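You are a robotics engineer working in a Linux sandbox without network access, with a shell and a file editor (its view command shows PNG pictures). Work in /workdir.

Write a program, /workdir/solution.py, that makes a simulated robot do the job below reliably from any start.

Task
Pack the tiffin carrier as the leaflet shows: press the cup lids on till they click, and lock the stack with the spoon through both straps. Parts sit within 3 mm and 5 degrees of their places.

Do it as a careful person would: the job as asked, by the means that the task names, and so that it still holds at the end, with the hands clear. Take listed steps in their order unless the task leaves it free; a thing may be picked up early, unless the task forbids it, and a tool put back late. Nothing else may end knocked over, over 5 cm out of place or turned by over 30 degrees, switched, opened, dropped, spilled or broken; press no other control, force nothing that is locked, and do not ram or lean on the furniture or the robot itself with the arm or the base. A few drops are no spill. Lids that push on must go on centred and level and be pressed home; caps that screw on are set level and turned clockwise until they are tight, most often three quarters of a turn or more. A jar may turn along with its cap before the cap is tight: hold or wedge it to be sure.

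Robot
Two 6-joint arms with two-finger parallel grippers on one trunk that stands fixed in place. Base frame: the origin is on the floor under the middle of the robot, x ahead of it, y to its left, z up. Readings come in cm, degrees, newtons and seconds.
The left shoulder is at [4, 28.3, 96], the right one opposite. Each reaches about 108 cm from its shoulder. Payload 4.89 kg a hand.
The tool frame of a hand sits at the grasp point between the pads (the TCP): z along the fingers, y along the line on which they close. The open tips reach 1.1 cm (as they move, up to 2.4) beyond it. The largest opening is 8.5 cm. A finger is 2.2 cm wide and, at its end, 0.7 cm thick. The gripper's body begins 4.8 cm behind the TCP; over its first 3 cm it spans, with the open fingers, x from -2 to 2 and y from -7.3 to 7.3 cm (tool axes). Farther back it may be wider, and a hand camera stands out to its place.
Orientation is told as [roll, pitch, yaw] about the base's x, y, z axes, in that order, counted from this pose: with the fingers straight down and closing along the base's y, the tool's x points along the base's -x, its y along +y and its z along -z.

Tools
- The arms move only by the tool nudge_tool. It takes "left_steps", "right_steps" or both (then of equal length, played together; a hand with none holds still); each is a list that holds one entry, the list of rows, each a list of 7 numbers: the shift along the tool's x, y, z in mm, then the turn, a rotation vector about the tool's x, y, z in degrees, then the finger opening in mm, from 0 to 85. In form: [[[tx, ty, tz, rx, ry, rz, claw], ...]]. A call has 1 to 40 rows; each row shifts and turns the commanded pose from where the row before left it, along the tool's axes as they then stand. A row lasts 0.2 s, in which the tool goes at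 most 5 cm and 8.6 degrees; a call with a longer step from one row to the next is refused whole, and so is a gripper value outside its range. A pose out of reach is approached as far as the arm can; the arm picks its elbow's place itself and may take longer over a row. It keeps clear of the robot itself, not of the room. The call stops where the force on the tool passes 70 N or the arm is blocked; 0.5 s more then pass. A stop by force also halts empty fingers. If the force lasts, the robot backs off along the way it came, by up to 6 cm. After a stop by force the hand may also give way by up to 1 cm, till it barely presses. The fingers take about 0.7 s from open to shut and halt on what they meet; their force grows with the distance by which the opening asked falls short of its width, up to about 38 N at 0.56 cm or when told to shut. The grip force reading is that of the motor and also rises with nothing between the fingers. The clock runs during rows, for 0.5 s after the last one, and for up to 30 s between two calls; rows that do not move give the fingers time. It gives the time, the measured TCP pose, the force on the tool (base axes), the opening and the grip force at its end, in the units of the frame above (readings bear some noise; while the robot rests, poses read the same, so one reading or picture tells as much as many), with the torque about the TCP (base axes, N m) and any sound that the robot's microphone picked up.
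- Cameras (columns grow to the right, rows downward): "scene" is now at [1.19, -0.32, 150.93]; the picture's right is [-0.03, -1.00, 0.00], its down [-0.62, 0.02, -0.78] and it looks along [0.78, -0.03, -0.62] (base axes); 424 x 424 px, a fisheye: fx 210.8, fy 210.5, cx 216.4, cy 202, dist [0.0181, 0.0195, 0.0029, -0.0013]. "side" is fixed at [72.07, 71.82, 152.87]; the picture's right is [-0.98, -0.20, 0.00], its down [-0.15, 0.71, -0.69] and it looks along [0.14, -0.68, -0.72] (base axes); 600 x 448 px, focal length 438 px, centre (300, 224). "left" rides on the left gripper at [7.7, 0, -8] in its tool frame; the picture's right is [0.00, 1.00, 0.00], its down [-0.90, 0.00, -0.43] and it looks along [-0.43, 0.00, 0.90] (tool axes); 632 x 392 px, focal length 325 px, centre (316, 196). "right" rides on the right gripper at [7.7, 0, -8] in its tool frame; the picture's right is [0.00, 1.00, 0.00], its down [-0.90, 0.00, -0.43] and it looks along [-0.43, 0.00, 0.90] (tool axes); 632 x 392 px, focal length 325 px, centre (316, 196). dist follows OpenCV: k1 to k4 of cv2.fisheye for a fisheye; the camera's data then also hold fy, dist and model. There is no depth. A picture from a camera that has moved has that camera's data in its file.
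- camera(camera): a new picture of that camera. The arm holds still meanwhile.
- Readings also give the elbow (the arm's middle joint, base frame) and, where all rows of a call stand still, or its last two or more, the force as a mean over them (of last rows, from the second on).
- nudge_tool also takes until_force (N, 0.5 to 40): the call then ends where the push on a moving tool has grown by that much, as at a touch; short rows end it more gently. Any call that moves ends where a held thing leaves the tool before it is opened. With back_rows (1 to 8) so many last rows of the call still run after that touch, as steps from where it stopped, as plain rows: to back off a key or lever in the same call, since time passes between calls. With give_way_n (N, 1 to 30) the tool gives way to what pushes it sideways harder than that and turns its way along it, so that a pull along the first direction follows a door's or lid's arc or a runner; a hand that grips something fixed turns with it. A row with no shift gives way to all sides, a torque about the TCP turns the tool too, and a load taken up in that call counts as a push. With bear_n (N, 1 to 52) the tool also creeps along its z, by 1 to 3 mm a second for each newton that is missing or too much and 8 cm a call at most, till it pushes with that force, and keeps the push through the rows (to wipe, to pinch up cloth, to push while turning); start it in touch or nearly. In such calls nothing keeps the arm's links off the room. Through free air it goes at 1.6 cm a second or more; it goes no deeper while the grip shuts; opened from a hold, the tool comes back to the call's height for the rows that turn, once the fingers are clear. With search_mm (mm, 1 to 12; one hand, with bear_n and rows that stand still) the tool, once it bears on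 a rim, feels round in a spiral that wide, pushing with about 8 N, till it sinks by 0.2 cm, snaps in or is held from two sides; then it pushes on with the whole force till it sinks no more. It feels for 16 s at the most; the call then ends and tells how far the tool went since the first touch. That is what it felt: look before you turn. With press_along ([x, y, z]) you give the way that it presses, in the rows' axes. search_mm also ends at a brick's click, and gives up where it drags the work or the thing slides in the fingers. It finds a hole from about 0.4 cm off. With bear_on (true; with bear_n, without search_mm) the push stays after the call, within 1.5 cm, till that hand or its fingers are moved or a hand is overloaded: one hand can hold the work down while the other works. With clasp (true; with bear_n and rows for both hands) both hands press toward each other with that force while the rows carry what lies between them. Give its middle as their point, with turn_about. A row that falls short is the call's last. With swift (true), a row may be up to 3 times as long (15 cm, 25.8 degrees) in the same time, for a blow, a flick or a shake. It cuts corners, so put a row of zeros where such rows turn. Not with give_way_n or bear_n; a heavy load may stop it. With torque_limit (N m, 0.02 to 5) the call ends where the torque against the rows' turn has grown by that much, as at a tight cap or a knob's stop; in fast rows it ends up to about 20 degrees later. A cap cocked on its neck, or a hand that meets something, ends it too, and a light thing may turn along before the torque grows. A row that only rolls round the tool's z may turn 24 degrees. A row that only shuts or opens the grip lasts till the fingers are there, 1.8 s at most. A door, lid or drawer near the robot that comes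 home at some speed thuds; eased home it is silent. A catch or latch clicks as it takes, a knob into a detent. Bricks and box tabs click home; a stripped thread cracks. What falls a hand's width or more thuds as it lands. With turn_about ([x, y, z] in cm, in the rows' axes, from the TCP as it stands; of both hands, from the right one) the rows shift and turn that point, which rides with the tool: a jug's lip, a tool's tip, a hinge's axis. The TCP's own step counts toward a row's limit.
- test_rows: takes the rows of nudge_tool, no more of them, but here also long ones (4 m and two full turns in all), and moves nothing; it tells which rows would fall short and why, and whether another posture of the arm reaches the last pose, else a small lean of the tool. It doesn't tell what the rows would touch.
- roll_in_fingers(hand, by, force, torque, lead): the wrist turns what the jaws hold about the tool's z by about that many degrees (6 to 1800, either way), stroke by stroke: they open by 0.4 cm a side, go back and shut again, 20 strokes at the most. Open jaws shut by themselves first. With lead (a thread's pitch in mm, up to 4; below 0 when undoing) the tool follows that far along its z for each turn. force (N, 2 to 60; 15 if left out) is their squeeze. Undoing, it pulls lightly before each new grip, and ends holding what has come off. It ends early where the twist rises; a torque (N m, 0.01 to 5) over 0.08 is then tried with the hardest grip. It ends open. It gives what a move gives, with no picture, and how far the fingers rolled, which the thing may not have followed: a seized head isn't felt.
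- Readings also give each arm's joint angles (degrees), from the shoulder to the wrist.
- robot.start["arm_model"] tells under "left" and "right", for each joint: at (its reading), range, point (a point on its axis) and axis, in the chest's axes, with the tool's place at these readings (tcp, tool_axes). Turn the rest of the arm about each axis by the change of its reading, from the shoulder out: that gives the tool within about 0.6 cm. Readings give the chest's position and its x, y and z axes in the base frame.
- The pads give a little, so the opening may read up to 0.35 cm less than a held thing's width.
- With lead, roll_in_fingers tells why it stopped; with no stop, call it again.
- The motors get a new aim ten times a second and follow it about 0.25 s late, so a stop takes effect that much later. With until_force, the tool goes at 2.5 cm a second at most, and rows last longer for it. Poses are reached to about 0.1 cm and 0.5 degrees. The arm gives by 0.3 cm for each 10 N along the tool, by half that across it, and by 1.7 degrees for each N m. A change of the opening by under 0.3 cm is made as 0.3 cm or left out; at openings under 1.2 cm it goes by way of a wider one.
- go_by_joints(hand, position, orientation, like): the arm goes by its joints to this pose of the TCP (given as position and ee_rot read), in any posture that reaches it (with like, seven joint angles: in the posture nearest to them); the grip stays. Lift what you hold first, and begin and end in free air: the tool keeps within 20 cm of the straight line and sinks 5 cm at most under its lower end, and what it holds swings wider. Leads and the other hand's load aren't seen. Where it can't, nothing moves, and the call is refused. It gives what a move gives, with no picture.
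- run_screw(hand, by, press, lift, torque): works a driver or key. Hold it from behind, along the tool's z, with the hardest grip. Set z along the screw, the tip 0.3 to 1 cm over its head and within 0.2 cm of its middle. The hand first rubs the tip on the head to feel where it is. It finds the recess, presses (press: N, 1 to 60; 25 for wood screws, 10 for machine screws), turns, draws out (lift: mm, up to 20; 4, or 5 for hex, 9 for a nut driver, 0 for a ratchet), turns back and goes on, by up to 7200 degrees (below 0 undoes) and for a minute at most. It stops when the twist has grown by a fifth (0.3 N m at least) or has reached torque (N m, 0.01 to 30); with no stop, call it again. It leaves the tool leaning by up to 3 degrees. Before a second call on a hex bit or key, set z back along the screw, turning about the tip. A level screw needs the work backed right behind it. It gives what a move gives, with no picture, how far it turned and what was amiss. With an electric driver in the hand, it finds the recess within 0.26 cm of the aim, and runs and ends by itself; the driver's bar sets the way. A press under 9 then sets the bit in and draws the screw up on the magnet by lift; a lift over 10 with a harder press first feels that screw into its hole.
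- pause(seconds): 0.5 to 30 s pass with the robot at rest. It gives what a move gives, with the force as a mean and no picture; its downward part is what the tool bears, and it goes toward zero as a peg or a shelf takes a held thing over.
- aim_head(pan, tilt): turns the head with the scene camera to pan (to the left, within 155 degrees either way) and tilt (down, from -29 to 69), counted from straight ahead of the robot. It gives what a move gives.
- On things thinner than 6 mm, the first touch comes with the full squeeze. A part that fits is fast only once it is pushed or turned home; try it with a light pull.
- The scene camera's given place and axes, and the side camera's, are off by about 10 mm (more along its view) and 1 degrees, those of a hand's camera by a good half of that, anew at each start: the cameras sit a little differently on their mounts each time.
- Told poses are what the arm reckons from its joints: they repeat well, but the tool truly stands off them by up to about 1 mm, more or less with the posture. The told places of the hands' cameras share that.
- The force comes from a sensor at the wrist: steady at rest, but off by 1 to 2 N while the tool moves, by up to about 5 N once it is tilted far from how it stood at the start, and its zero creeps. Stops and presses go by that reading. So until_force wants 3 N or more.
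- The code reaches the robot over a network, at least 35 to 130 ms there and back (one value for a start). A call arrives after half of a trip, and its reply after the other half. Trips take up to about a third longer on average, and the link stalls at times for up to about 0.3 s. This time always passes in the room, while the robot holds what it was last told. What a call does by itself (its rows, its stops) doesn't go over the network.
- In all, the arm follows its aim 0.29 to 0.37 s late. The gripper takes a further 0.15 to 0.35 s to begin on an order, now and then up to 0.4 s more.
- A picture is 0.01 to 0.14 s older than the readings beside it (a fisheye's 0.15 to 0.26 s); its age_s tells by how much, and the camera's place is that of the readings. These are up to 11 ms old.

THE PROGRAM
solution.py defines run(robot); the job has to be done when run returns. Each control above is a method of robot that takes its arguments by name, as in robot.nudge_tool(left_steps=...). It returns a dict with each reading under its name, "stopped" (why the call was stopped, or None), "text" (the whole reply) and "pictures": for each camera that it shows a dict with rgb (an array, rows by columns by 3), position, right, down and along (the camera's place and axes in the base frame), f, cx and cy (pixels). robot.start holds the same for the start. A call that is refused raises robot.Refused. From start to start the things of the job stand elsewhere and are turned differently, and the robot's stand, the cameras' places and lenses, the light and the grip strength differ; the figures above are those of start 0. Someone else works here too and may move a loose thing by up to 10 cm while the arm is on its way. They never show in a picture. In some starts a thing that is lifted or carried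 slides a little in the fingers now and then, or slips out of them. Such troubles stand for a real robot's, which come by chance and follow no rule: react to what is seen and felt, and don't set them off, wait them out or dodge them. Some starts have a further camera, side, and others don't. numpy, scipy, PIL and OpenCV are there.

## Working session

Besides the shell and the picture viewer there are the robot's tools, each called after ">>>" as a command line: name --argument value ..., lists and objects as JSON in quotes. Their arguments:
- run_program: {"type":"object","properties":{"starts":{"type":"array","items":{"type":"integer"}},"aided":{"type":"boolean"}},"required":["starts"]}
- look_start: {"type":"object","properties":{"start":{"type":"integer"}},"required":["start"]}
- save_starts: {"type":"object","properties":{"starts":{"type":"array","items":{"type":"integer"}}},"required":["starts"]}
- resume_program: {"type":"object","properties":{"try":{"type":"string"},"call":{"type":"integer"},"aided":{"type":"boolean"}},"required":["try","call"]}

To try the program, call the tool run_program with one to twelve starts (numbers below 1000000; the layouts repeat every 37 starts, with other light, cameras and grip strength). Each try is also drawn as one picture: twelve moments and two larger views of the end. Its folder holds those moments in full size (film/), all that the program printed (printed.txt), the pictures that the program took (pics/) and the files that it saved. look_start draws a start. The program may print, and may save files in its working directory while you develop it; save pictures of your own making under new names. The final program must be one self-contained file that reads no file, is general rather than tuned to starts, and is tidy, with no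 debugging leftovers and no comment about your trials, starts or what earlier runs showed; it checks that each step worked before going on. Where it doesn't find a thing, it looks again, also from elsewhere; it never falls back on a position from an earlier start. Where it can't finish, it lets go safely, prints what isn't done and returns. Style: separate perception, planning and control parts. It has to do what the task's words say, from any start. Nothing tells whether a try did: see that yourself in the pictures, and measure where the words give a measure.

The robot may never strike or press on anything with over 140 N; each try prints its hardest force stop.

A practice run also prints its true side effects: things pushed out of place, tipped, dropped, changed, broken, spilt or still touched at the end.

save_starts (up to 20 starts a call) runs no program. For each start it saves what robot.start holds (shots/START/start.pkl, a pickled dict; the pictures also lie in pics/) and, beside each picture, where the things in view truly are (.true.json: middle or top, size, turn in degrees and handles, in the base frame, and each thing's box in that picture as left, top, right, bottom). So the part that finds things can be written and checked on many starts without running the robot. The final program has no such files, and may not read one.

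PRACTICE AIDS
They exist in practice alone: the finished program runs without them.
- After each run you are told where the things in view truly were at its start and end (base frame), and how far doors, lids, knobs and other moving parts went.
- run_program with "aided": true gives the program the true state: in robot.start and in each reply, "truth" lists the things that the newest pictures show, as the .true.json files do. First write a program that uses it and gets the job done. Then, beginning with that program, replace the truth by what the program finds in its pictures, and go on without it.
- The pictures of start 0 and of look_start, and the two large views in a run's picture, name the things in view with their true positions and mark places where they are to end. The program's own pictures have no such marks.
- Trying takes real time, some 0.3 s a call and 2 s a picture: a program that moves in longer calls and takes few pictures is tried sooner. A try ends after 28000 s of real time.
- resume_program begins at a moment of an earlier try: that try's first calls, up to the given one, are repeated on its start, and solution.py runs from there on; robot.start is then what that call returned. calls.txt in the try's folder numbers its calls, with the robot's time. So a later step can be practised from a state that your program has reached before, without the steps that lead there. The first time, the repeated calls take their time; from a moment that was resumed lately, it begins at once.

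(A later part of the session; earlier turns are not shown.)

```bash
cd /workdir; cat src/p5_control.py; cat src/p3_perception.py
```

```text
# ======================================================================================
# Control
# ======================================================================================

MOST_ROWS, STILL = 40, np.zeros(6)


class Setback(Exception):
    """Something went wrong that a fresh look and another try may put right."""


class NoWay(Setback):
    """The arm can't get to where it should go."""


def rows_through(poses):
    """Steps in mm and degrees from pose to pose. The robot works in tenths, so each makes up for the last."""
    rows, reached, units = [], poses[0], np.array([10, 10, 10, 1, 1, 1])
    for goal in poses[1:]:
        rows.append(np.round(units * step_of(inverse(reached) @ goal), 1))
        reached = nudged(reached, rows[-1] / units)
    return rows


class Arm:
    """One arm with its hand and camera. Poses are in the frame in which its pictures are told."""

    def __init__(self, robot, side):
        self.robot, self.side, self.lens = robot, side, Lens()
        self.claw = WIDE_OPEN  # the opening asked for
        self.held = None  # the part between the fingers, with its pose in the tool frame
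        self.as_taken = None  # that pose when the fingers closed
        self.least_width = 0.0  # below which the fingers have lost it
        self.way_out = []  # poses that lead back into free air
        self.bias = np.zeros(3)  # of the tool's reading against the camera's
        self.heard = ""
        self.read(robot.start)

    def read(self, reply):
        def own(name):
            return reply[f"{self.side}_{name}"]

        axes = Rotation.from_euler("xyz", own("ee_rot"), degrees=True).as_matrix() @ FINGERS_DOWN
        self.pose, self.width = pose(own("position") - self.bias, axes), own("gripper_width")
        self.force = np.array(reply.get(f"{self.side}_mean force", own("wrist_force")))
        self.heard += str(reply.get("heard", ""))

    @property
    def place(self):
        return place_of(self.pose)

    def short_of(self, seat):
        """How far the held part is out along the seat's x."""
        return place_of(inverse(seat) @ self.pose @ self.held.pose)[0]

    def slide(self):
        """How far the held part has slid at the fingertips since they closed on it."""
        tips = fingertip(self.width) * UP
        return norm(apply(self.held.pose @ inverse(self.as_taken), tips) - tips)

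    def look(self):
        """A new view, in which the held part is measured too."""
        picture = self.robot.camera(camera=self.side)["pictures"][self.side]
        self.lens.note(picture, shifted(self.pose, self.bias))
        view = View(picture, self.lens, self.width)
        self.bias += self.place - place_of(view.tool)
        self.pose = view.tool
        if self.held:
            view.held = seen_in_hand(self.held, view)
            self.held.pose = inverse(view.tool) @ view.held.pose
        return view

    def send(self, rows, **options):
        """Run rows of six numbers at the present opening. Gives the reason if they were cut short."""
        rows = [[*map(float, row), 10.0 * self.claw] for row in rows]
        reply = self.robot.nudge_tool(**{f"{self.side}_steps": [rows]}, **options)
        self.read(reply)
        if self.held and self.width < self.least_width:
            name, self.held = self.held.shape.name, None
            raise Setback(f"the {name} slipped out of the fingers")
        return reply["stopped"] or ""

    def go(self, corners, stride, turn, **options):
        """Go along straight legs. Tells whether a touch ended it.

        A soft part is at times reported lost while it is still held, so that alone ends nothing.
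        """
        for corner in corners:
            for _ in range(10):
                rows = rows_through(path_through(self.side, [self.pose, corner], stride, turn))
                stop = self.send([*rows, STILL, STILL][:MOST_ROWS], **options)
                if (stop or len(rows) <= MOST_ROWS) and "left the tool" not in stop:
                    break
            if stop:
                return True
        return False

    def move(self, corners):
        """Go briskly through free air."""
        if self.go(corners, 3.0 if self.held else 4.5, 8.3) or norm(self.place - place_of(corners[-1])) > 1:
            raise NoWay("the arm was held up on its way")

    def feel(self, corners, force, stride):
        """Go slowly, up to a touch with this force. Tells whether there was one."""
        return self.go(corners, stride, 4 * stride + 1, until_force=force)

    def creep(self, corners, force=6.0):
        """Go slowly where there is little room and nothing should be touched."""
        if self.feel(corners, force, 0.5):
            raise Setback("the hand touched something")

    def wait(self, rows=3):
        self.send([STILL] * rows)

    def set_claw(self, opening):
        if opening != self.claw:
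            self.claw = opening
            self.wait(1)

    def take_hold(self, part, grip, grasp):
        """Close the fingers, gently if the part is soft, and check that it is between them."""
        opening = self.claw
        if grip.squeeze:
            for margin in (0.68, 0.34):
                self.set_claw(grip.squeeze + margin)
        self.set_claw(grip.squeeze)
        for _ in range(4):
            self.wait(2)
            if abs(self.width - grip.width) < 0.25:
                break
        else:
            self.set_claw(opening)
            raise Setback(f"the fingers didn't close on the {part.shape.name}")
        self.as_taken, self.least_width = inverse(grasp), 0.0 if grip.squeeze else self.width - 0.2
        self.held = replace(part, pose=self.as_taken)

    def let_go(self):
        """Gives the part that was held, at the pose where it was let go."""
        part, self.held = replace(self.held, pose=self.pose @ self.held.pose), None
        self.set_claw(GRIPS[part.shape].release)
        self.wait(2)
        return part

    def lower(self, goal, rim=0.0):
        """Feel the held part down, with care at the height of a rim that it may catch on.

        Tells how far above the goal it came to rest.
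        """
        def height():
            return self.place[2] - place_of(goal)[2]

        quick, slow, free = (5.0, 0.4), (4.0, 0.08), self.force[2]
        stages = [(height(), *quick), *([(rim + 0.4, *quick), (rim - 0.5, *slow)] if rim else []), (0.9, *quick),
                  (0.0, 3.0, 0.08) if self.held.shape is DUMPLING else (-0.5, *slow)]
        for level, force, stride in stages:
            if level <= height():
                if self.feel([shifted(goal, level * UP)], force, stride) or self.force[2] > free + 1.5:
                    break
        return height()

    def press_till_snap(self):
        """Push straight down, harder each time. Tells whether a snap was heard."""
        for force in (22.0, 28.0, 34.0):
            self.feel([shifted(self.pose, -1.9 * UP)], force, 0.05)
            if "snap" in self.heard:
                return True
        return False

    def withdraw(self):
        """Back out into free air the way the hand came."""
        while self.way_out:
            if place_of(self.way_out[0])[2] > self.place[2] - 0.5:
                self.creep(self.way_out[:1], force=9.0)
            self.way_out.pop(0)


# ======================================================================================
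# Perception
# ======================================================================================

def told_pose(picture):
    axes = np.array([picture[key] for key in ("right", "down", "along")]).T
    return pose(picture["position"], Rotation.from_matrix(axes).as_matrix())


class Lens:
    """Where a hand's camera sits on the hand."""

    def __init__(self):
        self.told_mount, self.count = MOUNT, 0  # as the robot tells it, averaged over the pictures
        self.correction = np.eye(4)  # from MOUNT to where it truly is

    def note(self, picture, tool):
        self.count += 1
        self.told_mount = between(self.told_mount, inverse(tool) @ told_pose(picture), 1 / self.count)


class View:
    """A picture of a hand's camera, with its edges."""

    def __init__(self, picture, lens, width):
        self.told, self.lens, self.width = told_pose(picture), lens, width
        self.held = None  # the part between the fingers, which hides what is behind it
        self.rgb = np.float32(picture["rgb"])
        self.focal = picture["f"]
        self.centre = np.array([picture["cx"], picture["cy"]]) - 0.5
        self.gradient = gradient_tensor(self.rgb)
        self.mask_fingers()

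    @property
    def tool(self):
        return self.told @ inverse(self.lens.told_mount)

    @property
    def camera(self):
        return self.tool @ MOUNT @ self.lens.correction

    def cast(self):
        """The colour that grey has in this picture, as the fingers show it."""
        fingers = self.rgb[cv2.dilate(self.free, np.ones((25, 25), np.uint8)) == 0] + 4
        return np.median(fingers / fingers[:, 1:2], axis=0)

    def pixels(self, local):
        return self.centre + self.focal * local[..., :2] / np.maximum(local[..., 2:], 0.5)

    def project(self, points):
        return self.pixels(apply(inverse(self.camera), points))

    def mask_fingers(self):
        free = np.ones(self.rgb.shape[:2], np.uint8)
        for (low, high), sign in itertools.product(finger_boxes(self.width), (-1, 1)):
            corners = np.maximum(grid(*zip(low, high)).reshape(-1, 3), [-9, self.width / 2, -9]) * [1, sign, 1]
            hull = cv2.convexHull(np.int32(self.project(apply(self.tool, corners))))
            cv2.fillConvexPoly(free, hull, 0)
        self.free = cv2.erode(free, np.ones((7, 7), np.uint8), borderValue=0)

    def shows(self, points, blockers=()):
        """Which of the points are in the picture, with nothing in front of them."""
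        local = apply(inverse(self.camera), points)
        seen = (local[:, 2] > 2) & (sample(self.free, self.pixels(local)[None], cv2.INTER_NEAREST)[0] > 0)
        eye = place_of(self.camera)
        sight = unit(points.mean(0) - eye)
        spread = norm(points - points.mean(0)).max()
        for part in blockers:
            if norm(np.cross(part.middle - eye, sight)) < part.shape.size + spread:
                seen &= ~part.hides(eye, points)
        return seen


def sample(image, pixels, interpolation=cv2.INTER_LINEAR):
    return cv2.remap(image, np.float32(pixels), None, interpolation)


def gradient_tensor(rgb):
    """Squared colour gradient (xx, xy, yy), scaled so that 1 is a faint but real edge."""
    smooth = cv2.GaussianBlur(np.sqrt(rgb + 10), (0, 0), 0.8)
    gx, gy = (cv2.Scharr(smooth, cv2.CV_32F, *order) / 32 for order in ((1, 0), (0, 1)))
    tensor = np.stack([(gx * gx).sum(2), (gx * gy).sum(2), (gy * gy).sum(2)], -1)
    grain = np.median(tensor[::3, ::3, 0] + tensor[::3, ::3, 2])
    return tensor / np.float32(6 * grain + (0.008 * smooth.mean()) ** 2)


def edge_points(samples, eye):
    """Where the samples of an edge are when they are seen from the eye."""
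    points, directions, radii = samples[:, :3], samples[:, 3:6], samples[:, 6:]
    towards = eye - points
    towards = towards - directions * (towards * directions).sum(1, keepdims=True)
    sine = np.minimum(radii / (norm(towards)[:, None] + 1e-9), 0.99)
    towards = unit(towards)
    return points + radii * (sine * towards + np.sqrt(1 - sine ** 2) * np.cross(directions, towards))


@dataclass
class Matches:
    """Edge samples, each with the edge in the picture that lies nearest to it."""
    points: np.ndarray
    slopes: np.ndarray  # pixels across the edge for each cm that the point moves
    offsets: np.ndarray  # pixels to the picture's edge
    weights: np.ndarray
    quality: np.ndarray

    def jacobian(self, T):
        """How the offsets shrink with a shift along and a turn about the axes of T."""
        slopes = self.slopes @ T[:3, :3]
        return np.hstack([slopes, np.radians(np.cross(apply(inverse(T), self.points), slopes))])


def match_edges(view, samples, slack):
    """Search across each sample, about as far as slack (cm), for an edge that runs its way."""
    camera = view.camera
    points = edge_points(samples, place_of(camera))
    local = apply(inverse(camera), points)
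    scale = view.focal / np.maximum(local[:, 2], 2)
    normals = unit(np.cross(local, samples[:, 3:6] @ camera[:3, :3])[:, :2])
    spread = np.maximum(slack * scale, 1.0)[:, None]
    reach = int(min(2.5 * spread.max(), 45)) + 2
    across = np.arange(-reach, reach + 1.0)
    tensor = sample(view.gradient, view.pixels(local)[:, None] + across[:, None] * normals[:, None])
    nx, ny = normals[:, :1], normals[:, 1:]
    energy = nx * nx * tensor[..., 0] + 2 * nx * ny * tensor[..., 1] + ny * ny * tensor[..., 2]
    strength = np.sqrt(np.maximum(energy, 0))
    before, here, after = strength[:, :-2], strength[:, 1:-1], strength[:, 2:]
    parallel = np.clip(4 * (energy / (tensor[..., 0] + tensor[..., 2] + 1e-6))[:, 1:-1] - 2.8, 0, 1)
    evidence = (here >= before) * (here > after) * parallel * here ** 2 / (here ** 2 + 1)
    offsets = across[1:-1] + np.clip((after - before) / (4 * here - 2 * before - 2 * after + 1e-6), -1, 1)
    weights = evidence * np.exp(-0.5 * (offsets / spread) ** 2)
    offsets = (weights * offsets).sum(1) / (weights.sum(1) + 1e-9)
    quality = weights.max(1)
    depthwise = -(normals * local[:, :2]).sum(1) / np.maximum(local[:, 2], 2)
    slopes = scale[:, None] * np.column_stack([normals, depthwise]) @ camera[:3, :3].T
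    return Matches(points, slopes, offsets, quality / (4 * spread[:, 0] ** 2), quality)


def visible_samples(part, view, others=()):
    """Which samples of a part's edges the view shows."""
    samples = moved(part.pose, part.shape.edges)
    eye = place_of(view.camera)
    points = edge_points(samples, eye)
    end_on = norm(np.cross(unit(points - eye), samples[:, 3:6])) < 0.25
    return view.shows(points, [part, *others, *filter(None, [view.held])]) & ~end_on


def leeway(shape, across=2.0, height=2.0, tilt=20.0, yaw=20.0):
    """How far a fit may stray from its first guess, along and about the part's own axes."""
    roll = 0.01 if shape in (THREADED_SPOON, LYING_CUP) else tilt
    return np.array([across, across, height, roll, tilt, yaw if shape.period else 0.01])


def fit(part, views, freedom, others=(), slack=0.4, pivot=np.eye(4)):
    """The part at the pose near its present one that best suits the edges in the views.

    The freedom counts along and about the axes of pivot, a pose in the part's own frame.
    """
    part = replace(part)
    guess, stiffness = part.pose @ pivot, np.diag(np.asarray(freedom, float) ** -2)
    schedule = np.geomspace(slack, 0.06, 4 + int(2 * np.log2(slack / 0.06)))
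    for round_, spread in enumerate(schedule):
        if round_ in (0, len(schedule) // 2):
            seen = [(view, visible_samples(part, view, others)) for view in views]
            seen = [(view, chosen) for view, chosen in seen if chosen.sum() >= 8]
< truncated lines 344-410 >
...) > 0)).mean(1))
    views[0].lens.correction = pose(shifts[np.concatenate(contrast).argmax()])
    calibrate(views, [], slack=0.12)


def calibrate_by_board(views, board):
    """Swing the lens round the pads till the views agree best on the edges in the board's plane."""
    def agreement(correction):
        lens.correction = correction
        seen = np.array([sample(image, view.project(cells)) for image, view in zip(edges, views)])
        return (seen.sum(0) ** 2 - (seen ** 2).sum(0)).mean()

    lens, cells = views[0].lens, apply(board.pose, grid(*[steps(-19, 19, 0.35)] * 2, [BOARD_THICKNESS])[:, :, 0])
    strengths = [view.free * np.minimum(view.gradient[..., 0] + view.gradient[..., 2], 6) for view in views]
    edges = [cv2.GaussianBlur(image, (0, 0), 1.5) - cv2.GaussianBlur(image, (0, 0), 6) for image in strengths]
    pads = pose(apply(inverse(MOUNT @ lens.correction), np.zeros(3)))
    swings = grid(*[steps(-2.4, 2.4, 0.3)] * 2, [0]).reshape(-1, 3)
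    lens.correction = max([lens.correction @ pads @ pose(axes=rotation(swing)) @ inverse(pads) for swing in swings],
                          key=agreement)


def calibrate(views, parts, slack=0.5):
    """Adjust the lens of the views till they agree on the pads and on the parts."""
    lens = views[0].lens
    stiffness = np.diag(np.repeat([1.0, 0.7 if parts else 0.01], 3) ** -2)
    for spread in np.geomspace(slack, 0.06, 9):
        parts = [fit(part, views, leeway(part.shape), slack=spread) for part in parts]
        normal, pull = stiffness.copy(), stiffness @ step_of(lens.correction)
        for view in views:
            match = pad_matches(view, min(spread, 0.1))
            J = match.jacobian(view.camera)
            weighted = J.T * match.quality / (2 * len(views))
            normal += weighted @ J
            pull += weighted @ match.offsets
        for part in parts:
            joint, joint_pull = np.diag([*np.zeros(6), *leeway(part.shape) ** -2]), np.zeros(12)
            for view in views:
                chosen = visible_samples(part, view)
                if chosen.sum() >= 8:
                    match = match_edges(view, moved(part.pose, part.shape.edges[chosen]), spread)
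                    J = np.hstack([match.jacobian(view.camera), match.jacobian(part.pose)])
                    joint += J.T * match.weights @ J
                    joint_pull += J.T * match.weights @ match.offsets
            coupling = joint[:6, 6:] @ np.linalg.inv(joint[6:, 6:])
            normal += joint[:6, :6] - coupling @ joint[6:, :6]
            pull += joint_pull[:6] - coupling @ joint_pull[6:]
        lens.correction = nudged(lens.correction, -np.linalg.solve(normal, pull))
        for view in views:
            view.mask_fingers()


class EdgeVolume:
    """The edges of several views, traced back into a block of space over the table."""

    CELL = 0.3

    def __init__(self, views, centre, half_size, height):
        self.count = int(half_size / self.CELL)
        self.origin = centre @ pose([-self.count * self.CELL, -self.count * self.CELL, 0])
        side, levels = 2 * self.count + 1, int(height / self.CELL) + 2
        total = np.zeros((levels, side, side, 7), np.float32)
        for view in views:
            forms = self.edge_forms(view, 0.25 * view.focal / norm(place_of(view.camera) - place_of(centre)))
            to_camera = inverse(view.camera) @ self.origin
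            pinhole = np.array([[view.focal, 0, view.centre[0]], [0, view.focal, view.centre[1]], [0, 0, 1]])
            for level in range(levels):
                cells = np.column_stack([to_camera[:3, 1] * self.CELL, to_camera[:3, 0] * self.CELL,
                                         apply(to_camera, level * self.CELL * UP)])
                total[level] += cv2.warpPerspective(forms, pinhole @ cells, (side, side),
                                                    flags=cv2.INTER_NEAREST | cv2.WARP_INVERSE_MAP)
        forms = total[..., :6] / np.maximum(total[..., 6:], min(3, len(views)))
        self.forms = np.ascontiguousarray(np.moveaxis(forms, -1, 1))

    def edge_forms(self, view, blur):
        """For each pixel, a quadratic form that is high for a direction along the edge seen there."""
        xx, xy, yy = np.moveaxis(view.gradient, -1, 0)
        energy, angle = np.hypot(xx - yy, 2 * xy), np.arctan2(2 * xy, xx - yy) / 2
        size = 100 * np.sqrt(np.minimum(energy, 9e4))
        thin = cv2.Canny(np.int16(size * np.cos(angle)), np.int16(size * np.sin(angle)), 40, 40, L2gradient=True)
        v, u = np.nonzero(thin * view.free)
        rays = np.column_stack([(np.column_stack([u, v]) - view.centre) / view.focal, np.ones(len(u))])
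        across = unit(np.cross(rays, heading(np.degrees(angle[v, u]) + 90)))
        along = unit(np.cross(across, rays))
        axes = view.camera[:3, :3].T @ self.origin[:3, :3]
        strength = 2.5 * blur * energy[v, u] / (energy[v, u] + 1)
        forms = np.zeros((*thin.shape, 7), np.float32)
        forms[v, u, :6] = strength[:, None] * (self.products(along @ axes) - self.products(across @ axes))
        forms = cv2.GaussianBlur(forms, (0, 0), blur)
        forms[..., 6] = view.free
        return forms

    @staticmethod
    def products(v):
        return v[:, [0, 1, 2, 0, 0, 1]] * v[:, [0, 1, 2, 1, 2, 2]] * [1, 1, 1, 2 ** 0.5, 2 ** 0.5, 2 ** 0.5]

    def sweep(self, shape, stance):
        """How well the shape's top edges match at each cell, if it stands like this over the cell.

        A round shape has to match in all directions, so that straight edges don't pass for it.
        """
        samples, eye = moved(stance, shape.edges), 1000 * UP
        points = edge_points(samples, eye)
        cells = np.round(points / self.CELL).astype(int)
        usable = ~Part(shape, stance).hides(eye, points) & (abs(samples[:, 5]) < 0.8)
        chosen = np.nonzero(usable & (cells[:, 2] >= 0) & (cells[:, 2] < len(self.forms)))[0]
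        chosen = chosen[::len(chosen) // 40 + 1]
        ways = np.degrees(np.arctan2(samples[chosen, 4], samples[chosen, 3])) % 180
        groups = [chosen] if shape.period else [chosen[ways // 60 == k] for k in range(3)]
        return np.min([self.mean_form(cells[group], samples[group, 3:6]) for group in groups if len(group)], axis=0)

    def mean_form(self, offsets, directions):
        """For each cell of the floor, how well edges at these offsets from it run in these directions."""
        side = 2 * self.count + 1
        score = np.zeros((side, side), np.float32)
        for (i, j, level), factors in zip(offsets, self.products(directions)):
            target = score[max(0, -i):side - max(0, i), max(0, -j):side - max(0, j)]
            for form, factor in zip(self.forms[level], np.float32(factors)):
                if abs(factor) > 0.1:
                    target += factor * form[max(0, i):side + min(0, i), max(0, j):side + min(0, j)]
        return score / len(offsets)

    def guesses(self, shape, stances, count, known):
        """The most likely poses of the shape, each at a different spot and none on a known part."""
        scores = np.array([self.sweep(shape, stance) for stance in stances])
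        best, found = scores.max(0), []
        for part in known:
            plan = apply(inverse(self.origin) @ part.pose, part.shape.surface)[:, 1::-1] / self.CELL
            cv2.fillConvexPoly(best, cv2.convexHull(np.int32(plan)), -1.0)
        for _ in range(count):
            i, j = np.unravel_index(best.argmax(), best.shape)
            T = shifted(stances[scores[:, i, j].argmax()], self.CELL * np.array([i, j, 0]))
            for doubt in (np.eye(4), *shape.doubts):
                cv2.circle(best, np.int32(place_of(T @ doubt)[1::-1] / self.CELL + 0.5), int(1.2 / self.CELL), -1.0, -1)
            found.append(self.origin @ T)
        return found


def stances_of(shape):
    """The ways in which the shape may lie level, hang over a board's edge, and be caught on a tin's rim."""
    def grounded(T):
        return shifted(T, -apply(T, shape.surface)[:, 2].min() * UP)

    yaws = np.arange(0, shape.period, 50 / shape.radius) if shape.period else [0]
    return ([level_pose(height * UP, yaw) for height in shape.rests for yaw in yaws],
            [grounded(turned(heading(way), lean) @ turned(UP, yaw))
             for lean in shape.leans for way in range(0, 360, 45) for yaw in yaws],
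            [grounded(turned(UP, yaw) @ turned(X, tilt)) for tilt in shape.hangs for yaw in range(0, 360, 9)])


def overlap(a, b):
    """The share of the smaller part's plan that the other part covers."""
    plans = [set(map(tuple, np.round(part.surface[:, :2]))) for part in (a, b)]
    return len(plans[0] & plans[1]) / min(map(len, plans))


def patch_colour(part, views):
    """The colour of the part's top, or None if no view shows it."""
    points = apply(part.pose, part.shape.patch[:, :3])
    colours = np.vstack([(sample(view.rgb, view.project(points)[None])[0, view.shows(points, [part])] + 4) / view.cast
                         for view in views])
    return np.median(colours, axis=0) if len(colours) else None


def looks_right(part, views):
    """Food must be coloured and steel must be grey."""
    if part.shape.patch is None:
        return True
    colour = patch_colour(part, views)
    if colour is None:
        return False
    return (np.log(colour.max() / colour.min()) > 0.36) == part.shape.food


def refined(shape, guess, views, known):
    """The part that a rough guess leads to."""
    def support(T):
        return sum(match_edges(view, moved(T, shape.edges), 0.3).quality.sum() for view in views)

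    part = Part(shape, guess)
    if shape.doubts:
        part = fit(part, views, leeway(shape, tilt=0.01), known, slack=0.5)
        part.pose = max((part.pose @ doubt for doubt in shape.doubts), key=support)
    ways_round = [part.pose @ turned(UP, yaw) for yaw in ((0, 180) if shape is LYING_CUP else (0,))]
    return max((fit(Part(shape, T), views, leeway(shape), known, slack=0.5) for T in ways_round),
               key=lambda part: part.score)


def could_rest(part, floor, props, tolerance):
    """Whether the part stands on the floor or a board, and has one of the props to lean on if it leans."""
    lowest, tilt = part.surface[:, 2].min() - floor, tilt_of(part.pose)
    propped = any(norm(prop.surface - part.middle).min() < part.shape.size + 3 for prop in props)
    steepest = max([0, *part.shape.leans, *part.shape.hangs]) * propped + 20
    return min(abs(lowest - np.array([0, *part.shape.rests]))) < tolerance and tilt < steepest


def find_parts(wanted, views, centre, half_size, known=(), props=(), tolerance=0.5, height=9, in_tin=False):
    """Look for the wanted shapes within half_size of centre, a pose on the table top.

    The plain cases are taken first. What is missing then is sought in the space that is left,
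    also fallen over, or leaning on a known part or one of the props.
    """
    volume = EdgeVolume(views, centre, half_size, height)
    found, missing = [], list(wanted)
    for thorough in (False, True):
        candidates = []
        for shape in [*dict.fromkeys(missing), *(shape for shape in FALLEN if thorough and shape.kind in missing)]:
            count = missing.count(shape) + (7 if thorough else 3)
            least = shape.least_score if thorough else max(shape.least_score, 0.55)
            for stances in filter(None, stances_of(shape)[:1 + thorough * (1 + in_tin)]):
                for guess in volume.guesses(shape, stances, count, [*known, *found]):
                    part = refined(shape, guess, views, [*known, *found])
                    stable = could_rest(part, place_of(centre)[2], [*props, *known, *found], tolerance)
                    if part.score > least and stable and looks_right(part, views):
                        candidates.append(part)
        for part in sorted(candidates, key=lambda part: (part.shape is DUMPLING, -part.score)):
            if part.shape.kind in missing and all(overlap(part, other) < 0.3 for other in [*known, *found]):
                found.append(part)
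                missing.remove(part.shape.kind)
    for cup in (part for part in found if part.shape is CUP):
        red, green, _ = patch_colour(cup, views)
        cup.redness = np.log(red / green)
    return found


def colours_at(picture, points):
    """What any camera's picture shows at these points, and whether they are in the picture."""
    local = apply(inverse(told_pose(picture)), points)
    if "dist" in picture:
        radius = norm(local[..., :2]) + 1e-9
        angle = np.arctan2(radius, local[..., 2])
        scale = angle * np.polyval([*picture["dist"][::-1], 1], angle ** 2) / radius
    else:
        scale = 1 / np.maximum(local[..., 2], 1e-3)
    focal = np.array([picture["f"], picture.get("fy", picture["f"])])
    pixels = focal * scale[..., None] * local[..., :2] + [picture["cx"] - 0.5, picture["cy"] - 0.5]
    inside = (pixels >= 0) & (pixels < np.array(picture["rgb"].shape[1::-1]) - 1)
    return sample(np.float32(picture["rgb"]), pixels), inside.all(-1) & (local[..., 2] > 0)


def warmth_at(pictures, points):
    """From -1 for blue to 1 for the colour of wood."""
    total, count = 0.0, 0.0
    for picture in pictures:
        rgb, seen = colours_at(picture, points)
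        total += seen * np.clip(2 * np.log((rgb[..., 0] + 8) / (rgb[..., 2] + 8)), -1, 1)
        count += seen
    return np.float32(total / np.maximum(count, 1))


def best_match(pictures, poses, span, pattern):
    """The score and the pose, within span of one of the poses, at which a warmth pattern fits best."""
    spans = [np.arange(-span - size // 2, span + size // 2 + 1) for size in pattern.shape]
    cells, results = grid(*spans, [0])[:, :, 0], []
    for T in poses:
        scores = cv2.matchTemplate(warmth_at(pictures, apply(T, cells)), np.float32(pattern), cv2.TM_CCORR)
        i, j = np.unravel_index(scores.argmax(), scores.shape)
        results.append((scores.max() / abs(pattern).sum(), T @ pose([i - span, j - span, 0])))
    return max(results, key=lambda result: result[0])


def find_boards(pictures):
    """The two wooden boards, right one first, as parts with a score."""
    x, y = np.moveaxis(abs(grid(np.arange(-19, 20), np.arange(-54, 55))), -1, 0)
    pair = np.where(np.maximum(x, abs(y - BOARD_SPACING / 2)) <= BOARD_SIZE / 2, 1.0, -1.0)
    single = np.where(np.maximum(x, y) <= BOARD_SIZE / 2, 0.6, -1.0)[:, 35:-35]
    ahead = pose([80, 0, TABLE_HEIGHT + BOARD_THICKNESS])
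    _, middle = best_match(pictures, [turned(UP, yaw) @ ahead for yaw in range(-90, 91, 3)], 45, pair)
    boards = []
    for shape, offset in zip(BOARDS, (-BOARD_SPACING / 2, BOARD_SPACING / 2)):
        poses = [middle @ level_pose(offset * Y, yaw) for yaw in range(-12, 13)]
        score, top = best_match(pictures, poses, 7, single)
        boards.append(Part(shape, shifted(top, -BOARD_THICKNESS * UP), score))
    return boards
```

```bash
cd /workdir; sed -n 152,225p src/p3_perception.py; cat dev/resume.sh; cat dev/stop4.py; cat dev/trace.py; cat dev/data2.py
```

```text
    roll = 0.01 if shape in (THREADED_SPOON, LYING_CUP) else tilt
    return np.array([across, across, height, roll, tilt, yaw if shape.period else 0.01])


def fit(part, views, freedom, others=(), slack=0.4, pivot=np.eye(4)):
    """The part at the pose near its present one that best suits the edges in the views.

    The freedom counts along and about the axes of pivot, a pose in the part's own frame.
    """
    part = replace(part)
    guess, stiffness = part.pose @ pivot, np.diag(np.asarray(freedom, float) ** -2)
    schedule = np.geomspace(slack, 0.06, 4 + int(2 * np.log2(slack / 0.06)))
    for round_, spread in enumerate(schedule):
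        if round_ in (0, len(schedule) // 2):
            seen = [(view, visible_samples(part, view, others)) for view in views]
            seen = [(view, chosen) for view, chosen in seen if chosen.sum() >= 8]
        samples, here = moved(part.pose, part.shape.edges), part.pose @ pivot
        matches = [match_edges(view, samples[chosen], spread) for view, chosen in seen]
        normal, pull = stiffness.copy(), stiffness @ step_of(inverse(here) @ guess)
        for match in matches:
            J = match.jacobian(here)
            weighted = J.T * match.weights * max(1.0, spread / 0.1) ** 2
            normal += weighted @ J
            pull += weighted @ match.offsets
        part.pose = nudged(here, np.linalg.solve(normal, pull)) @ inverse(pivot)
    count = sum(len(match.quality) for match in matches)
    part.score = sum(match.quality.sum() for match in matches) / (count + 10)
    return part


def distance_between(a, b):
    """The farthest that a point of one pose of a part is from the same point of another."""
    return norm(a.surface - b.surface).max()


def settled(part, heights):
    """The part laid level at one of these heights, if it lies nearly so; else None."""
    levels = [replace(part, pose=shifted(aligned(part.pose, UP), (z - part.place[2]) * UP)) for z in heights]
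    tolerance = 0.8 if part.shape is DUMPLING else 0.45  # its soft outline tells its height less well
    return next((level for level in levels if distance_between(level, part) < tolerance), None)


def seen_in_hand(held, view):
    """The held part as the view shows it. It may have swung between the pads, or slid down."""
    pads = pose((fingertip(view.width) - 0.5) * UP)

    def tried(freedom, swing=0.0, slide=0.0):
        in_tool = pads @ pose(slide * UP) @ turned(Y, swing) @ inverse(pads) @ held.pose
        return fit(replace(held, pose=view.tool @ in_tool), [view], freedom,
                   slack=0.3, pivot=inverse(in_tool) @ pads)

    def loosely(swing, slide):
        return tried([0.4, 0.1, 0.6 if slide else 0.001, 2.0, 5.0, 3.0], swing, slide)

    unmoved = replace(held, pose=view.tool @ held.pose)
    if held.shape is DUMPLING:  # too round to be measured from one side
        return unmoved
    slim = held.shape is SPOON  # so that a small swing or slide can't be told from none
    slides = (0,) if slim else (0, 0.5, 1.0)
    steady = tried([0.3, 0.1, 0.001, 0.01, 0.01, 3.0])
    slid = max((loosely(0, slide) for slide in slides), key=lambda part: part.score)
    if slid.score < 0.45:
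        others = [loosely(swing, slide) for slide in slides for swing in range(-30, 31, 6)]
        slid = max([slid, *others], key=lambda part: part.score + 0.1 * (part is slid))
    if distance_between(slid, steady) > (1.1 if slim else 0.3) and slid.score > max(steady.score + 0.08, 0.4):
        return slid
    return steady if steady.score > 0.3 else unmoved


def pad_matches(view, slack):
    return match_edges(view, moved(view.tool, pad_edges(view.width)[0]), slack)


def calibrate_by_pads(views):
#!/bin/bash
# resume.sh "RUN:CALL RUN:CALL ..." [extra dev files]: build with the states that the runs had at those calls
cd /workdir; r=$1; shift 1; ./build.sh trace "$@"
python3 - $r >> solution.py <<'P'
import sys,pickle
D={}
for a in sys.argv[1:]:
    run,c,*c0=a.split(':'); c=int(c); c0=int(c0[0]) if c0 else c; log,S=pickle.load(open(f'/workdir/runs/{run}/log2.pkl','rb'))
    t=[r['time_s'] for _,_,r in log[:c+1] if 'time_s' in r][-1]
    D[float(t)]=[s[1] for s in S if s[0]==c0][-1]
print('_RESUMES='+repr(D))
P
_N=[0]
def _cnt(j,r,m):
    _N[0]+=1
    if _N[0]>=_MAXSTOCK: raise Unfinished('dev stop')
_MAXSTOCK=6
_wrap(Job,'take_stock',after=_cnt)


# ---- dev only
import time as _t, traceback as _tb, contextlib as _cl, pickle as _pk
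np.set_printoptions(precision=2,suppress=True,linewidth=220)
_NAMES={'frame':'tiffin frame','stack':'tiffin frame','spoon':'locking spoon','threaded spoon':'locking spoon','lid':'relish cup lid','cover':'tiffin cover','divider':'tiffin divider','dumpling':'fried dumpling','deep tin':'deep tiffin tin','flatbread tin':'flatbread tin','cup':'relish cup','closed cup':'relish cup','handle':'tiffin handle','lying cup':'relish cup','upturned cup':'relish cup','upturned lid':'relish cup lid','lying handle':'tiffin handle'}
_SHAPES={v.name:v for v in list(globals().values()) if isinstance(v,Shape)}
_RESUME=None; _RESUMES={}
class _Rec:
    def __init__(s,robot):
        s._r=robot; s.start=robot.start; s.Refused=robot.Refused; s.log=[('start',{},robot.start)]; s.truth=robot.start.get('truth') or []; s.t0=_t.time(); s.time=0
    def __getattr__(s,n):
        f=getattr(s._r,n)
        def g(**kw):
            r=f(**kw); s.time=r.get('time_s',s.time)
            if r.get('truth') and n=='camera': s.truth=r['truth']
            q=dict(r); q['pictures']={k:{**p,'rgb':None} for k,p in r.get('pictures',{}).items()}
            s.log.append((n,kw,q))
            if r.get('stopped') and 'by as much as was asked' not in r['stopped'] or r.get('heard'): _say('   REPLY',(r.get('stopped') or '')[:130],r.get('heard',''))
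            return r
        return g
def _say(*a): print(f'[{len(_R.log)-1}]',*a,flush=True)
def _true(part,truth=None):
    c=[t for t in (truth or _R.truth) if t['name']==_NAMES.get(part.shape.name)]
    if not c: return None
    t=min(c,key=lambda t:norm(np.array(t['centre'])-part.middle)); c=np.array(t['centre'],float); c[2]-=t['size'][2]/2
    if 'spoon' in part.shape.name: c[2]+=.5
    if part.shape is DIVIDER: c=c-1.35*heading(t['yaw']+90)
    return c,t['yaw'],t['tilt']
def _err(part):
    t=_true(part); s=f'{part.shape.name} s{part.score:.2f} tilt {tilt_of(part.pose):.1f}'
    if t is None or norm(part.place-t[0])>4: return s+f' at {part.place}'
    per=part.shape.period or (180 if part.shape.name=='stack' else 0)
    return s+f'/{t[2]} err {part.place-t[0]}'+(f' yaw {wrapped(yaw_of(part.pose)-t[1],per):.1f}' if per else '')
def _wrap(cls,name,before=None,after=None):
    f=getattr(cls,name,None)
    if f is None: return
    def g(s,*a,**k):
        m=before(s,*a,**k) if before else None
        r=f(s,*a,**k)
        if after: after(s,r,m,*a,**k)
        return r
    setattr(cls,name,g)
def _state(j):
    sc=j.scene; P=lambda p:(p.shape.name,p.pose.tolist(),float(p.score),float(p.redness))
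    _S.append((len(_R.log)-1,dict(boards=[b.pose.tolist() for b in sc.boards],loose=[P(p) for p in sc.loose],stack=sc.stack and sc.stack.pose.tolist(),packed={s.name:P(p) for s,p in sc.packed.items()},done=[s.name for s in sc.done],
        arms={k:(a.lens.correction.tolist(),a.lens.told_mount.tolist(),a.bias.tolist(),float(a.claw)) for k,a in j.arms.items()},ready=j.ready,busy=j.busy.side),{k:(a.lens.correction,0) for k,a in j.arms.items()}))
    _pk.dump((_R.log,_S),open('log2.pkl','wb'))
def _restore(j,r,m,robot):
    global _J; _J=j
    d=_RESUME
    if not d: return
    ST={s.name:s for s in STEPS}; P=lambda t:Part(_SHAPES[t[0]],np.array(t[1]),t[2],t[3])
    j.scene=sc=Scene([Part(b,np.array(T)) for b,T in zip(BOARDS,d['boards'])]); sc.loose=[P(t) for t in d['loose']]; j.origin=sc.table
    sc.done=[ST[n] for n in d['done']]; sc.packed={ST[n]:P(t) for n,t in d['packed'].items()}
    if d['stack']:
        sc.stack=Part(FRAME,np.array(d['stack']))
        for s in sc.done[1:]:
            if s.shape.radius>6: sc.stack.shape=joined('stack',sc.stack.shape,s.shape,s.seat,period=180,rests=[0],doubts=FRAME.doubts,least_score=FRAME.least_score)
    for k,(c,z,b,claw) in d['arms'].items():
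        a=j.arms[k]; a.lens.correction,a.bias,a.claw=np.array(c),np.array(b),claw; a.read(robot.start); a.lens.told_mount,a.lens.count=(np.array(z) if z else MOUNT),100
    j.ready,j.busy=d['ready'],j.arms[d['busy']]
_S=[]
def _insp(j,r,m,*a):
    sc=j.scene; t0=_true(sc.stack)
    for st,p in sc.packed.items():
        e=inverse(sc.stack.pose@st.seat)@p.pose; t=_true(p); tr=''
        if t and t0:
            F=level_pose(t0[0],yaw_of(sc.stack.pose)+wrapped(t0[1]-yaw_of(sc.stack.pose),180)); tr=f'true {apply(inverse(F@st.seat),t[0])} {t[2]}'
        _say(f'  SEAT {st.name} s{p.score:.2f} off {place_of(e)} tilt {tilt_of(e):.1f} yaw {wrapped(yaw_of(e),p.shape.period or .001):.1f} misfit {misfit(p,sc.seat_of(st)):.2f}',tr)
_wrap(Job,'__init__',after=_restore)
_wrap(Job,'survey',after=lambda j,r,m:_RESUME or _say('survey missing',[s.name for s in j.scene.missing()],[round(float(b.score),2) for b in j.scene.boards],'\n   ',{k:step_of(a.lens.correction) for k,a in j.arms.items()},'\n   ',' '.join(f'{p.shape.name}:{p.score:.2f}/{tilt_of(p.pose):.0f}' for p in j.scene.loose)))
_wrap(Job,'grasp',before=lambda j,p,plan:_say(f'PICK {p.shape.name} {p.place} {plan.side} slant {180-tilt_of(plan.grasp):.0f} merit {plan.merit:.2f} t={_t.time()-_R.t0:.0f} sim={_R.time:.0f}'))
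_wrap(Job,'follow',after=lambda j,r,m,p,v,*a:_say('   follow',len(v),r,_err(p),_RAW[0]) if len(v)==2 or not r else None)
_fit=fit
def fit(part,views,freedom,*a,**k):
    r=_fit(part,views,freedom,*a,**k)
    if list(freedom[:3])==[1,1,.3]: _say('   stack',len(views),_err(r))
    elif list(freedom[:3])==[2,2,.1] or (part.shape.name!='stack' and len(views)==3 and freedom[2]==2 and k=={} and len(a)==2): _RAW[0]=f'raw s{r.score:.2f} z {r.place[2]:.2f} t {tilt_of(r.pose):.1f}'
    return r
_RAW=['']
_wrap(Job,'find_stack',after=lambda j,r,m:_say('FOUND STACK',_err(j.scene.stack or j.scene.loose[-1])))
_wrap(Arm,'feel',after=lambda a,r,m,c,f,s:s==.07 and _say('   thread hit',r,f'short {a.short_of(_J.scene.seat_of(LOCK)):.2f}',(a.place-place_of(c[0])),'tip',apply(inverse(_J.scene.seat_of(LOCK))@a.pose@a.held.pose,TIP*X)[1:],'F',a.force))
_complete,_survey=Job.complete,Job.survey
Job.complete=lambda j,t:None if t[-1] in j.scene.done else _complete(j,t)
Job.survey=lambda j:None if j.scene else _survey(j)
_wrap(Arm,'look',before=lambda a:a.held and a.held.pose.copy(),after=lambda a,v,m:a.held and _say('   held',_err(v.held),'moved',step_of(a.held.pose@inverse(m))))
_wrap(Arm,'lower',after=lambda a,r,m,goal,*k:_say(f'   lowered {r:.2f} miss {a.place-place_of(goal)} F {a.force} w {a.width}'))
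_wrap(Job,'inspect',after=_insp)
_wrap(Job,'take_stock',after=lambda j,r,m:(_state(j),_say('  stock')))
_wrap(Job,'look_over',before=lambda j,spot,t:_say('look over',spot,[s.name for s in j.scene.missing()]),after=lambda j,r,m,*a:_say('   now missing',[s.name for s in j.scene.missing()],_err(j.scene.loose[-1]) if j.scene.loose else ''))
_run=run
def run(robot):
    global _R,_RESUME
    _R=_Rec(robot); t=robot.start.get('time_s',1e9)
    if _RESUMES and t>0: _RESUME=_RESUMES[min(_RESUMES,key=lambda k:abs(k-t))]
    with open('out.txt','w') as f, _cl.redirect_stdout(f):
        try: _run(_R)
        except Exception: print(_tb.format_exc())
        _say(f'END t={_t.time()-_R.t0:.0f} cpu={_t.process_time():.0f} sim={_R.time:.0f}')
    _pk.dump((_R.log,_S),open('log2.pkl','wb'))
    print(''.join(l for l in open('out.txt') if l.startswith(('Setback','Stopped','The ','Traceback')))[-600:])
exec(open('/workdir/dev/data.py').read())
def load2(run):
    """views of a traced run, with the lenses as they were calibrated"""
    log,S=pickle.load(open(run+'/log2.pkl','rb')); lens={k:Lens() for k in ARM_BASE}
    for k in lens: lens[k].correction=S[-1][2][k][0] if S else np.eye(4)
    for n,kw,r in log:
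        if 'right_position' in r: last=r
        if n=='camera' and kw['camera'] in lens:
            k=kw['camera']; lens[k].note(r['pictures'][k],pose(last[k+'_position'],Rotation.from_euler('xyz',last[k+'_ee_rot'],degrees=True).as_matrix()@FINGERS_DOWN))
    files=sorted(f for f in glob.glob(run+'/pics/*.png') if not f.split('/')[-1].startswith('000'))
    files.sort(key=lambda f:int(f.split('/')[-1].split('_')[0])); idx=[i for i,(n,kw,r) in enumerate(log) if n=='camera']; F=dict(zip(idx,files[-len(idx):]))
    def view(i):
        n,kw,r=log[i]; k=kw['camera']; last=next(q for _,_,q in log[i::-1] if 'right_position' in q)
        p=dict(r['pictures'][k]); p['rgb']=cv2.imread(F[i])[:,:,::-1]; assert k in F[i]
        v=View(p,lens[k],last[k+'_gripper_width']); v.index=i; v.side=k; v.file=F[i]; v.truth=[true_part(t) for t in r.get('truth') or [] if t['name'] in SH]; return v
    return log,S,idx,view
SHAPES={v.name:v for v in list(globals().values()) if isinstance(v,Shape)}
ST={s.name:s for s in STEPS}
def scene_at(S,call):
    d=[s[1] for s in S if s[0]<=call][-1]; P=lambda t:Part(SHAPES[t[0]],np.array(t[1]),t[2],t[3])
    sc=Scene([Part(b,np.array(T)) for b,T in zip(BOARDS,d['boards'])]); sc.loose=[P(t) for t in d['loose']]; sc.frame_missing=False
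    sc.done=[ST[n] for n in d['done']]; sc.packed={ST[n]:P(t) for n,t in d['packed'].items()}
    if d['stack']:
        sc.stack=Part(FRAME,np.array(d['stack']))
        for s in sc.done[1:]:
            if s.shape.radius>6: sc.stack.shape=joined('stack',sc.stack.shape,s.shape,s.seat,period=180,rests=[0],doubts=FRAME.doubts,least_score=FRAME.least_score)
    return sc
```

```bash
cd /workdir; ls runs 2>/dev/null | tail -20; ls -d */ ; cat dev/tr.sh dev/show.py dev/calls.py; df -h . | tail -1
```

```text
051_start109
051_start110
051_start111
052_start104
053_start109
054_start104
055_start109
056_start112
056_start113
056_start114
056_start115
056_start116
056_start117
056_start118
056_start119
056_start120
056_start121
056_start122
056_start123
057_start122
dev/
pics/
runs/
shots/
src/
src_022/
src_029/
src_038/
src_044/
src_048/
src_051/
start0/
#!/bin/bash
awk -v a=$2 -v b=$3 '{ if (match($0,/^\[[0-9]+\]/)) n=substr($0,2,RLENGTH-2)+0; if (n>=a && n<=b) print }' /workdir/runs/$1/out.txt | grep -vE "stock|stack 1${4:+|$4}" | sed -E 's/ +/ /g; s/the force on the tool changed.*(snap)/\1/' | cut -c1-140
# show.py RUN i j k ... : hand views with the true parts drawn on them
exec(open('/workdir/dev/data2.py').read())
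run='/workdir/runs/'+sys.argv[1]; log,S,idx,view=load2(run)
raw='raw' in sys.argv; ims=[]
for a in sys.argv[2:]:
    if a=='raw': continue
    v=view(min(idx,key=lambda i:abs(i-int(a)))); im=draw(v,[] if raw else v.truth)
    cv2.putText(im,str(v.index),(5,20),0,.6,(0,255,255),2); ims.append(im)
while len(ims)%2: ims.append(0*ims[0])
cv2.imwrite('/workdir/pics/m1.png',np.vstack([np.hstack(ims[i:i+2]) for i in range(0,len(ims),2)]))
import sys,pickle
log,S=pickle.load(open(f'/workdir/runs/{sys.argv[1]}/log2.pkl','rb'))
for rg in sys.argv[2:]:
    a,b=map(int,rg.split('-'))
    for i in range(a,min(b+1,len(log))):
        n,kw,r=log[i]
        if n=='nudge_tool':
            s='right' if 'right_steps' in kw else 'left'; rows=kw[s+'_steps'][0]
            print(i,s[0],len(rows),'uf',kw.get('until_force'),'claw %.1f'%rows[-1][6],'t',r['time_s'],r[s+'_position'],r[s+'_ee_rot'],'F',r.get(s+'_mean force',r[s+'_wrist_force']),'T',r[s+'_torque'],'w',r[s+'_gripper_width'],'gf',r[s+'_grip_force'],(r['stopped'] or '')[8:70],r.get('heard',''))
        elif n=='camera': print(i,'camera')
    print()
/dev/vda        252G  9.8G   72G  12% /
```

```bash
cd /workdir; dev/tr.sh 057_start122 55 110; python3 dev/calls.py 057_start122 66-84 | cut -c1-220; grep -n "DUMPLING" src/p2_models.py src/p4_planning.py
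```

```text
[59] stack 3 stack s0.50 tilt 0.0/0 err [ 0.14 -0.01 0.15] yaw -0.8
[59] SEAT divider s0.51 off [-0.04 -0.07 0.02] tilt 1.0 yaw -2.0 misfit 0.41 true [ 0.04 -0.01 0. ] 0
[59] PICK dumpling [ 80.9 -20.91 75.6 ] right slant 12 merit 0.32 t=60 sim=1036
[66] follow 2 True dumpling s0.67 tilt 0.0/0 err [0.03 0.01 0. ] raw s0.70 z 75.65 t 0.0
[76] held dumpling s0.67 tilt 0.0/0 err [ 0.03 -0.01 0.04] moved [ 0. 0. -0. -0. -0. 0.]
[78] REPLY stopped in row 33 (right hand): the held thing left the tool; the commanded pose is now the measured one 
[80] held dumpling s0.67 tilt 0.0/0 err [0.11 0.1 3.71] moved [ 0. -0. 0. 0. -0. 0.]
[80] stack 2 stack s0.53 tilt 0.0/0 err [-0.01 0.02 0.14] yaw -0.7
[82] lowered 0.90 miss [-0. 0.03 0.9 ] F [-0.51 -0.28 2.72] w 3.67
[84] held dumpling s0.67 tilt 0.0/32 err [ 0.15 -0.16 1.14] moved [ 0. 0. -0. -0. -0. -0.]
Setback: the dumpling won't go down.
[89] held dumpling s0.67 tilt 0.2 at [ 80.96 -20.99 79.11] moved [ 0. -0. -0. 0. 0. -0.]
[92] lowered -0.02 miss [ 0.01 -0.02 -0.02] F [-0.12 -0.21 1.95] w 3.65
[103] stack 3 stack s0.51 tilt 0.0/0 err [0.05 0.03 0.14] yaw -0.6
[103] SEAT divider s0.54 off [ 0.01 -0.1 0.03] tilt 1.0 yaw -1.8 misfit 0.36 true [ 0.04 -0.01 0. ] 0
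[103] look over [72. -5.85 85.09] []
66 camera
67 r 10 uf 6.0 claw 58.0 t 1057.9 [80.58, -21.37, 78.99] [-0.3, -11.9, 39.9] F [-0.48, 0.01, 1.95] T [-0.05, -0.08, 0.02] w 5.83 gf 0.1  
68 r 1 uf None claw 43.4 t 1059.3 [80.59, -21.37, 78.99] [-0.3, -11.9, 40.4] F [-0.45, 0.06, 2.04] T [-0.05, -0.05, 0.01] w 4.32 gf 0.0  
69 r 1 uf None claw 40.0 t 1061.0 [80.59, -21.37, 78.99] [-0.3, -11.9, 40.4] F [-0.47, 0.11, 2.14] T [-0.07, -0.05, 0.02] w 4.03 gf 0.1  
70 r 1 uf None claw 36.6 t 1062.6 [80.58, -21.38, 79.02] [-0.3, -11.9, 40.4] F [-0.55, 0.0, 2.59] T [-0.06, -0.05, 0.01] w 3.72 gf 1.4  
71 r 2 uf None claw 36.6 t 1063.8 [80.58, -21.37, 79.02] [-0.3, -11.9, 40.4] F [-0.52, -0.07, 2.93] T [-0.05, -0.06, 0.01] w 3.67 gf 1.2  
72 r 9 uf 9.0 claw 36.6 t 1066.3 [80.55, -21.27, 82.41] [-0.3, -11.9, 39.9] F [-0.59, -0.21, 0.83] T [0.01, -0.08, 0.0] w 3.67 gf 1.0  
73 r 8 uf None claw 36.6 t 1068.8 [80.59, -21.38, 99.83] [-0.3, -11.9, 39.9] F [-0.83, -0.13, 1.4] T [-0.02, -0.08, 0.0] w 3.67 gf 0.8  
74 r 14 uf None claw 36.6 t 1072.3 [71.03, -4.15, 99.93] [0.3, -11.7, -58.8] F [-0.13, -0.19, 0.49] T [0.01, -0.05, 0.02] w 3.67 gf 0.9  
75 r 3 uf None claw 36.6 t 1073.7 [71.02, -4.13, 97.41] [0.0, -12.1, -58.7] F [0.11, -0.14, 0.32] T [0.0, -0.05, 0.01] w 3.67 gf 1.0  
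76 camera
77 r 3 uf 6.0 claw 36.6 t 1075.2 [70.92, -4.01, 97.4] [0.0, -12.1, -58.7] F [-0.19, -0.24, 0.48] T [0.05, -0.04, 0.01] w 3.67 gf 1.1  
78 r 40 uf 5.0 claw 36.6 t 1082.2 [71.67, -5.55, 89.47] [0.0, -12.1, -58.7] F [-0.1, -0.2, 0.8] T [0.02, -0.07, 0.02] w 3.65 gf 0.0 in row 33 (right hand): the held thing left the tool; the comm 
79 r 11 uf 5.0 claw 36.6 t 1085.2 [72.01, -5.92, 87.49] [0.0, -12.1, -58.7] F [0.31, -0.08, 0.66] T [0.0, -0.02, 0.0] w 3.65 gf 0.0  
80 camera
81 r 3 uf 5.0 claw 36.6 t 1086.7 [72.01, -5.92, 87.49] [0.0, -12.1, -58.7] F [0.29, -0.06, 0.66] T [0.03, 0.0, -0.01] w 3.65 gf 0.1  
82 r 9 uf 5.0 claw 36.6 t 1089.3 [72.01, -5.89, 84.83] [0.0, -12.1, -58.7] F [-0.51, -0.28, 2.72] T [0.01, -0.07, 0.01] w 3.67 gf 1.9  
83 r 3 uf 6.0 claw 36.6 t 1090.7 [72.01, -5.92, 85.11] [0.0, -12.1, -58.7] F [-0.27, -0.09, 0.6] T [-0.02, -0.06, 0.02] w 3.65 gf 0.4  
84 camera

src/p2_models.py:243:DUMPLING, HANDLE = dumpling_shape(), handle_shape()
src/p4_planning.py:25:DUMPLINGS = [Step(f"dumpling {n + 1}", DUMPLING, around(3.3, 30 + 120 * n, 6.55)) for n in range(3)]
src/p4_planning.py:31:         [Step("divider", DIVIDER, pose(6.45 * UP)), *DUMPLINGS],
src/p4_planning.py:37:SMALL_PARTS = [*[CUP, LID, DUMPLING] * 3, DIVIDER, HANDLE, SPOON]
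src/p4_planning.py:80:    DUMPLING: Grip((0, 0, 0.98), 3.75, 5.8, 4.3, either_way(0, 3, 12, 16, 30), squeeze=3.66),
src/p4_planning.py:230:        return [self.seat_of(DUMPLINGS[0])[2, 3]] * (part.shape is DUMPLING)
```

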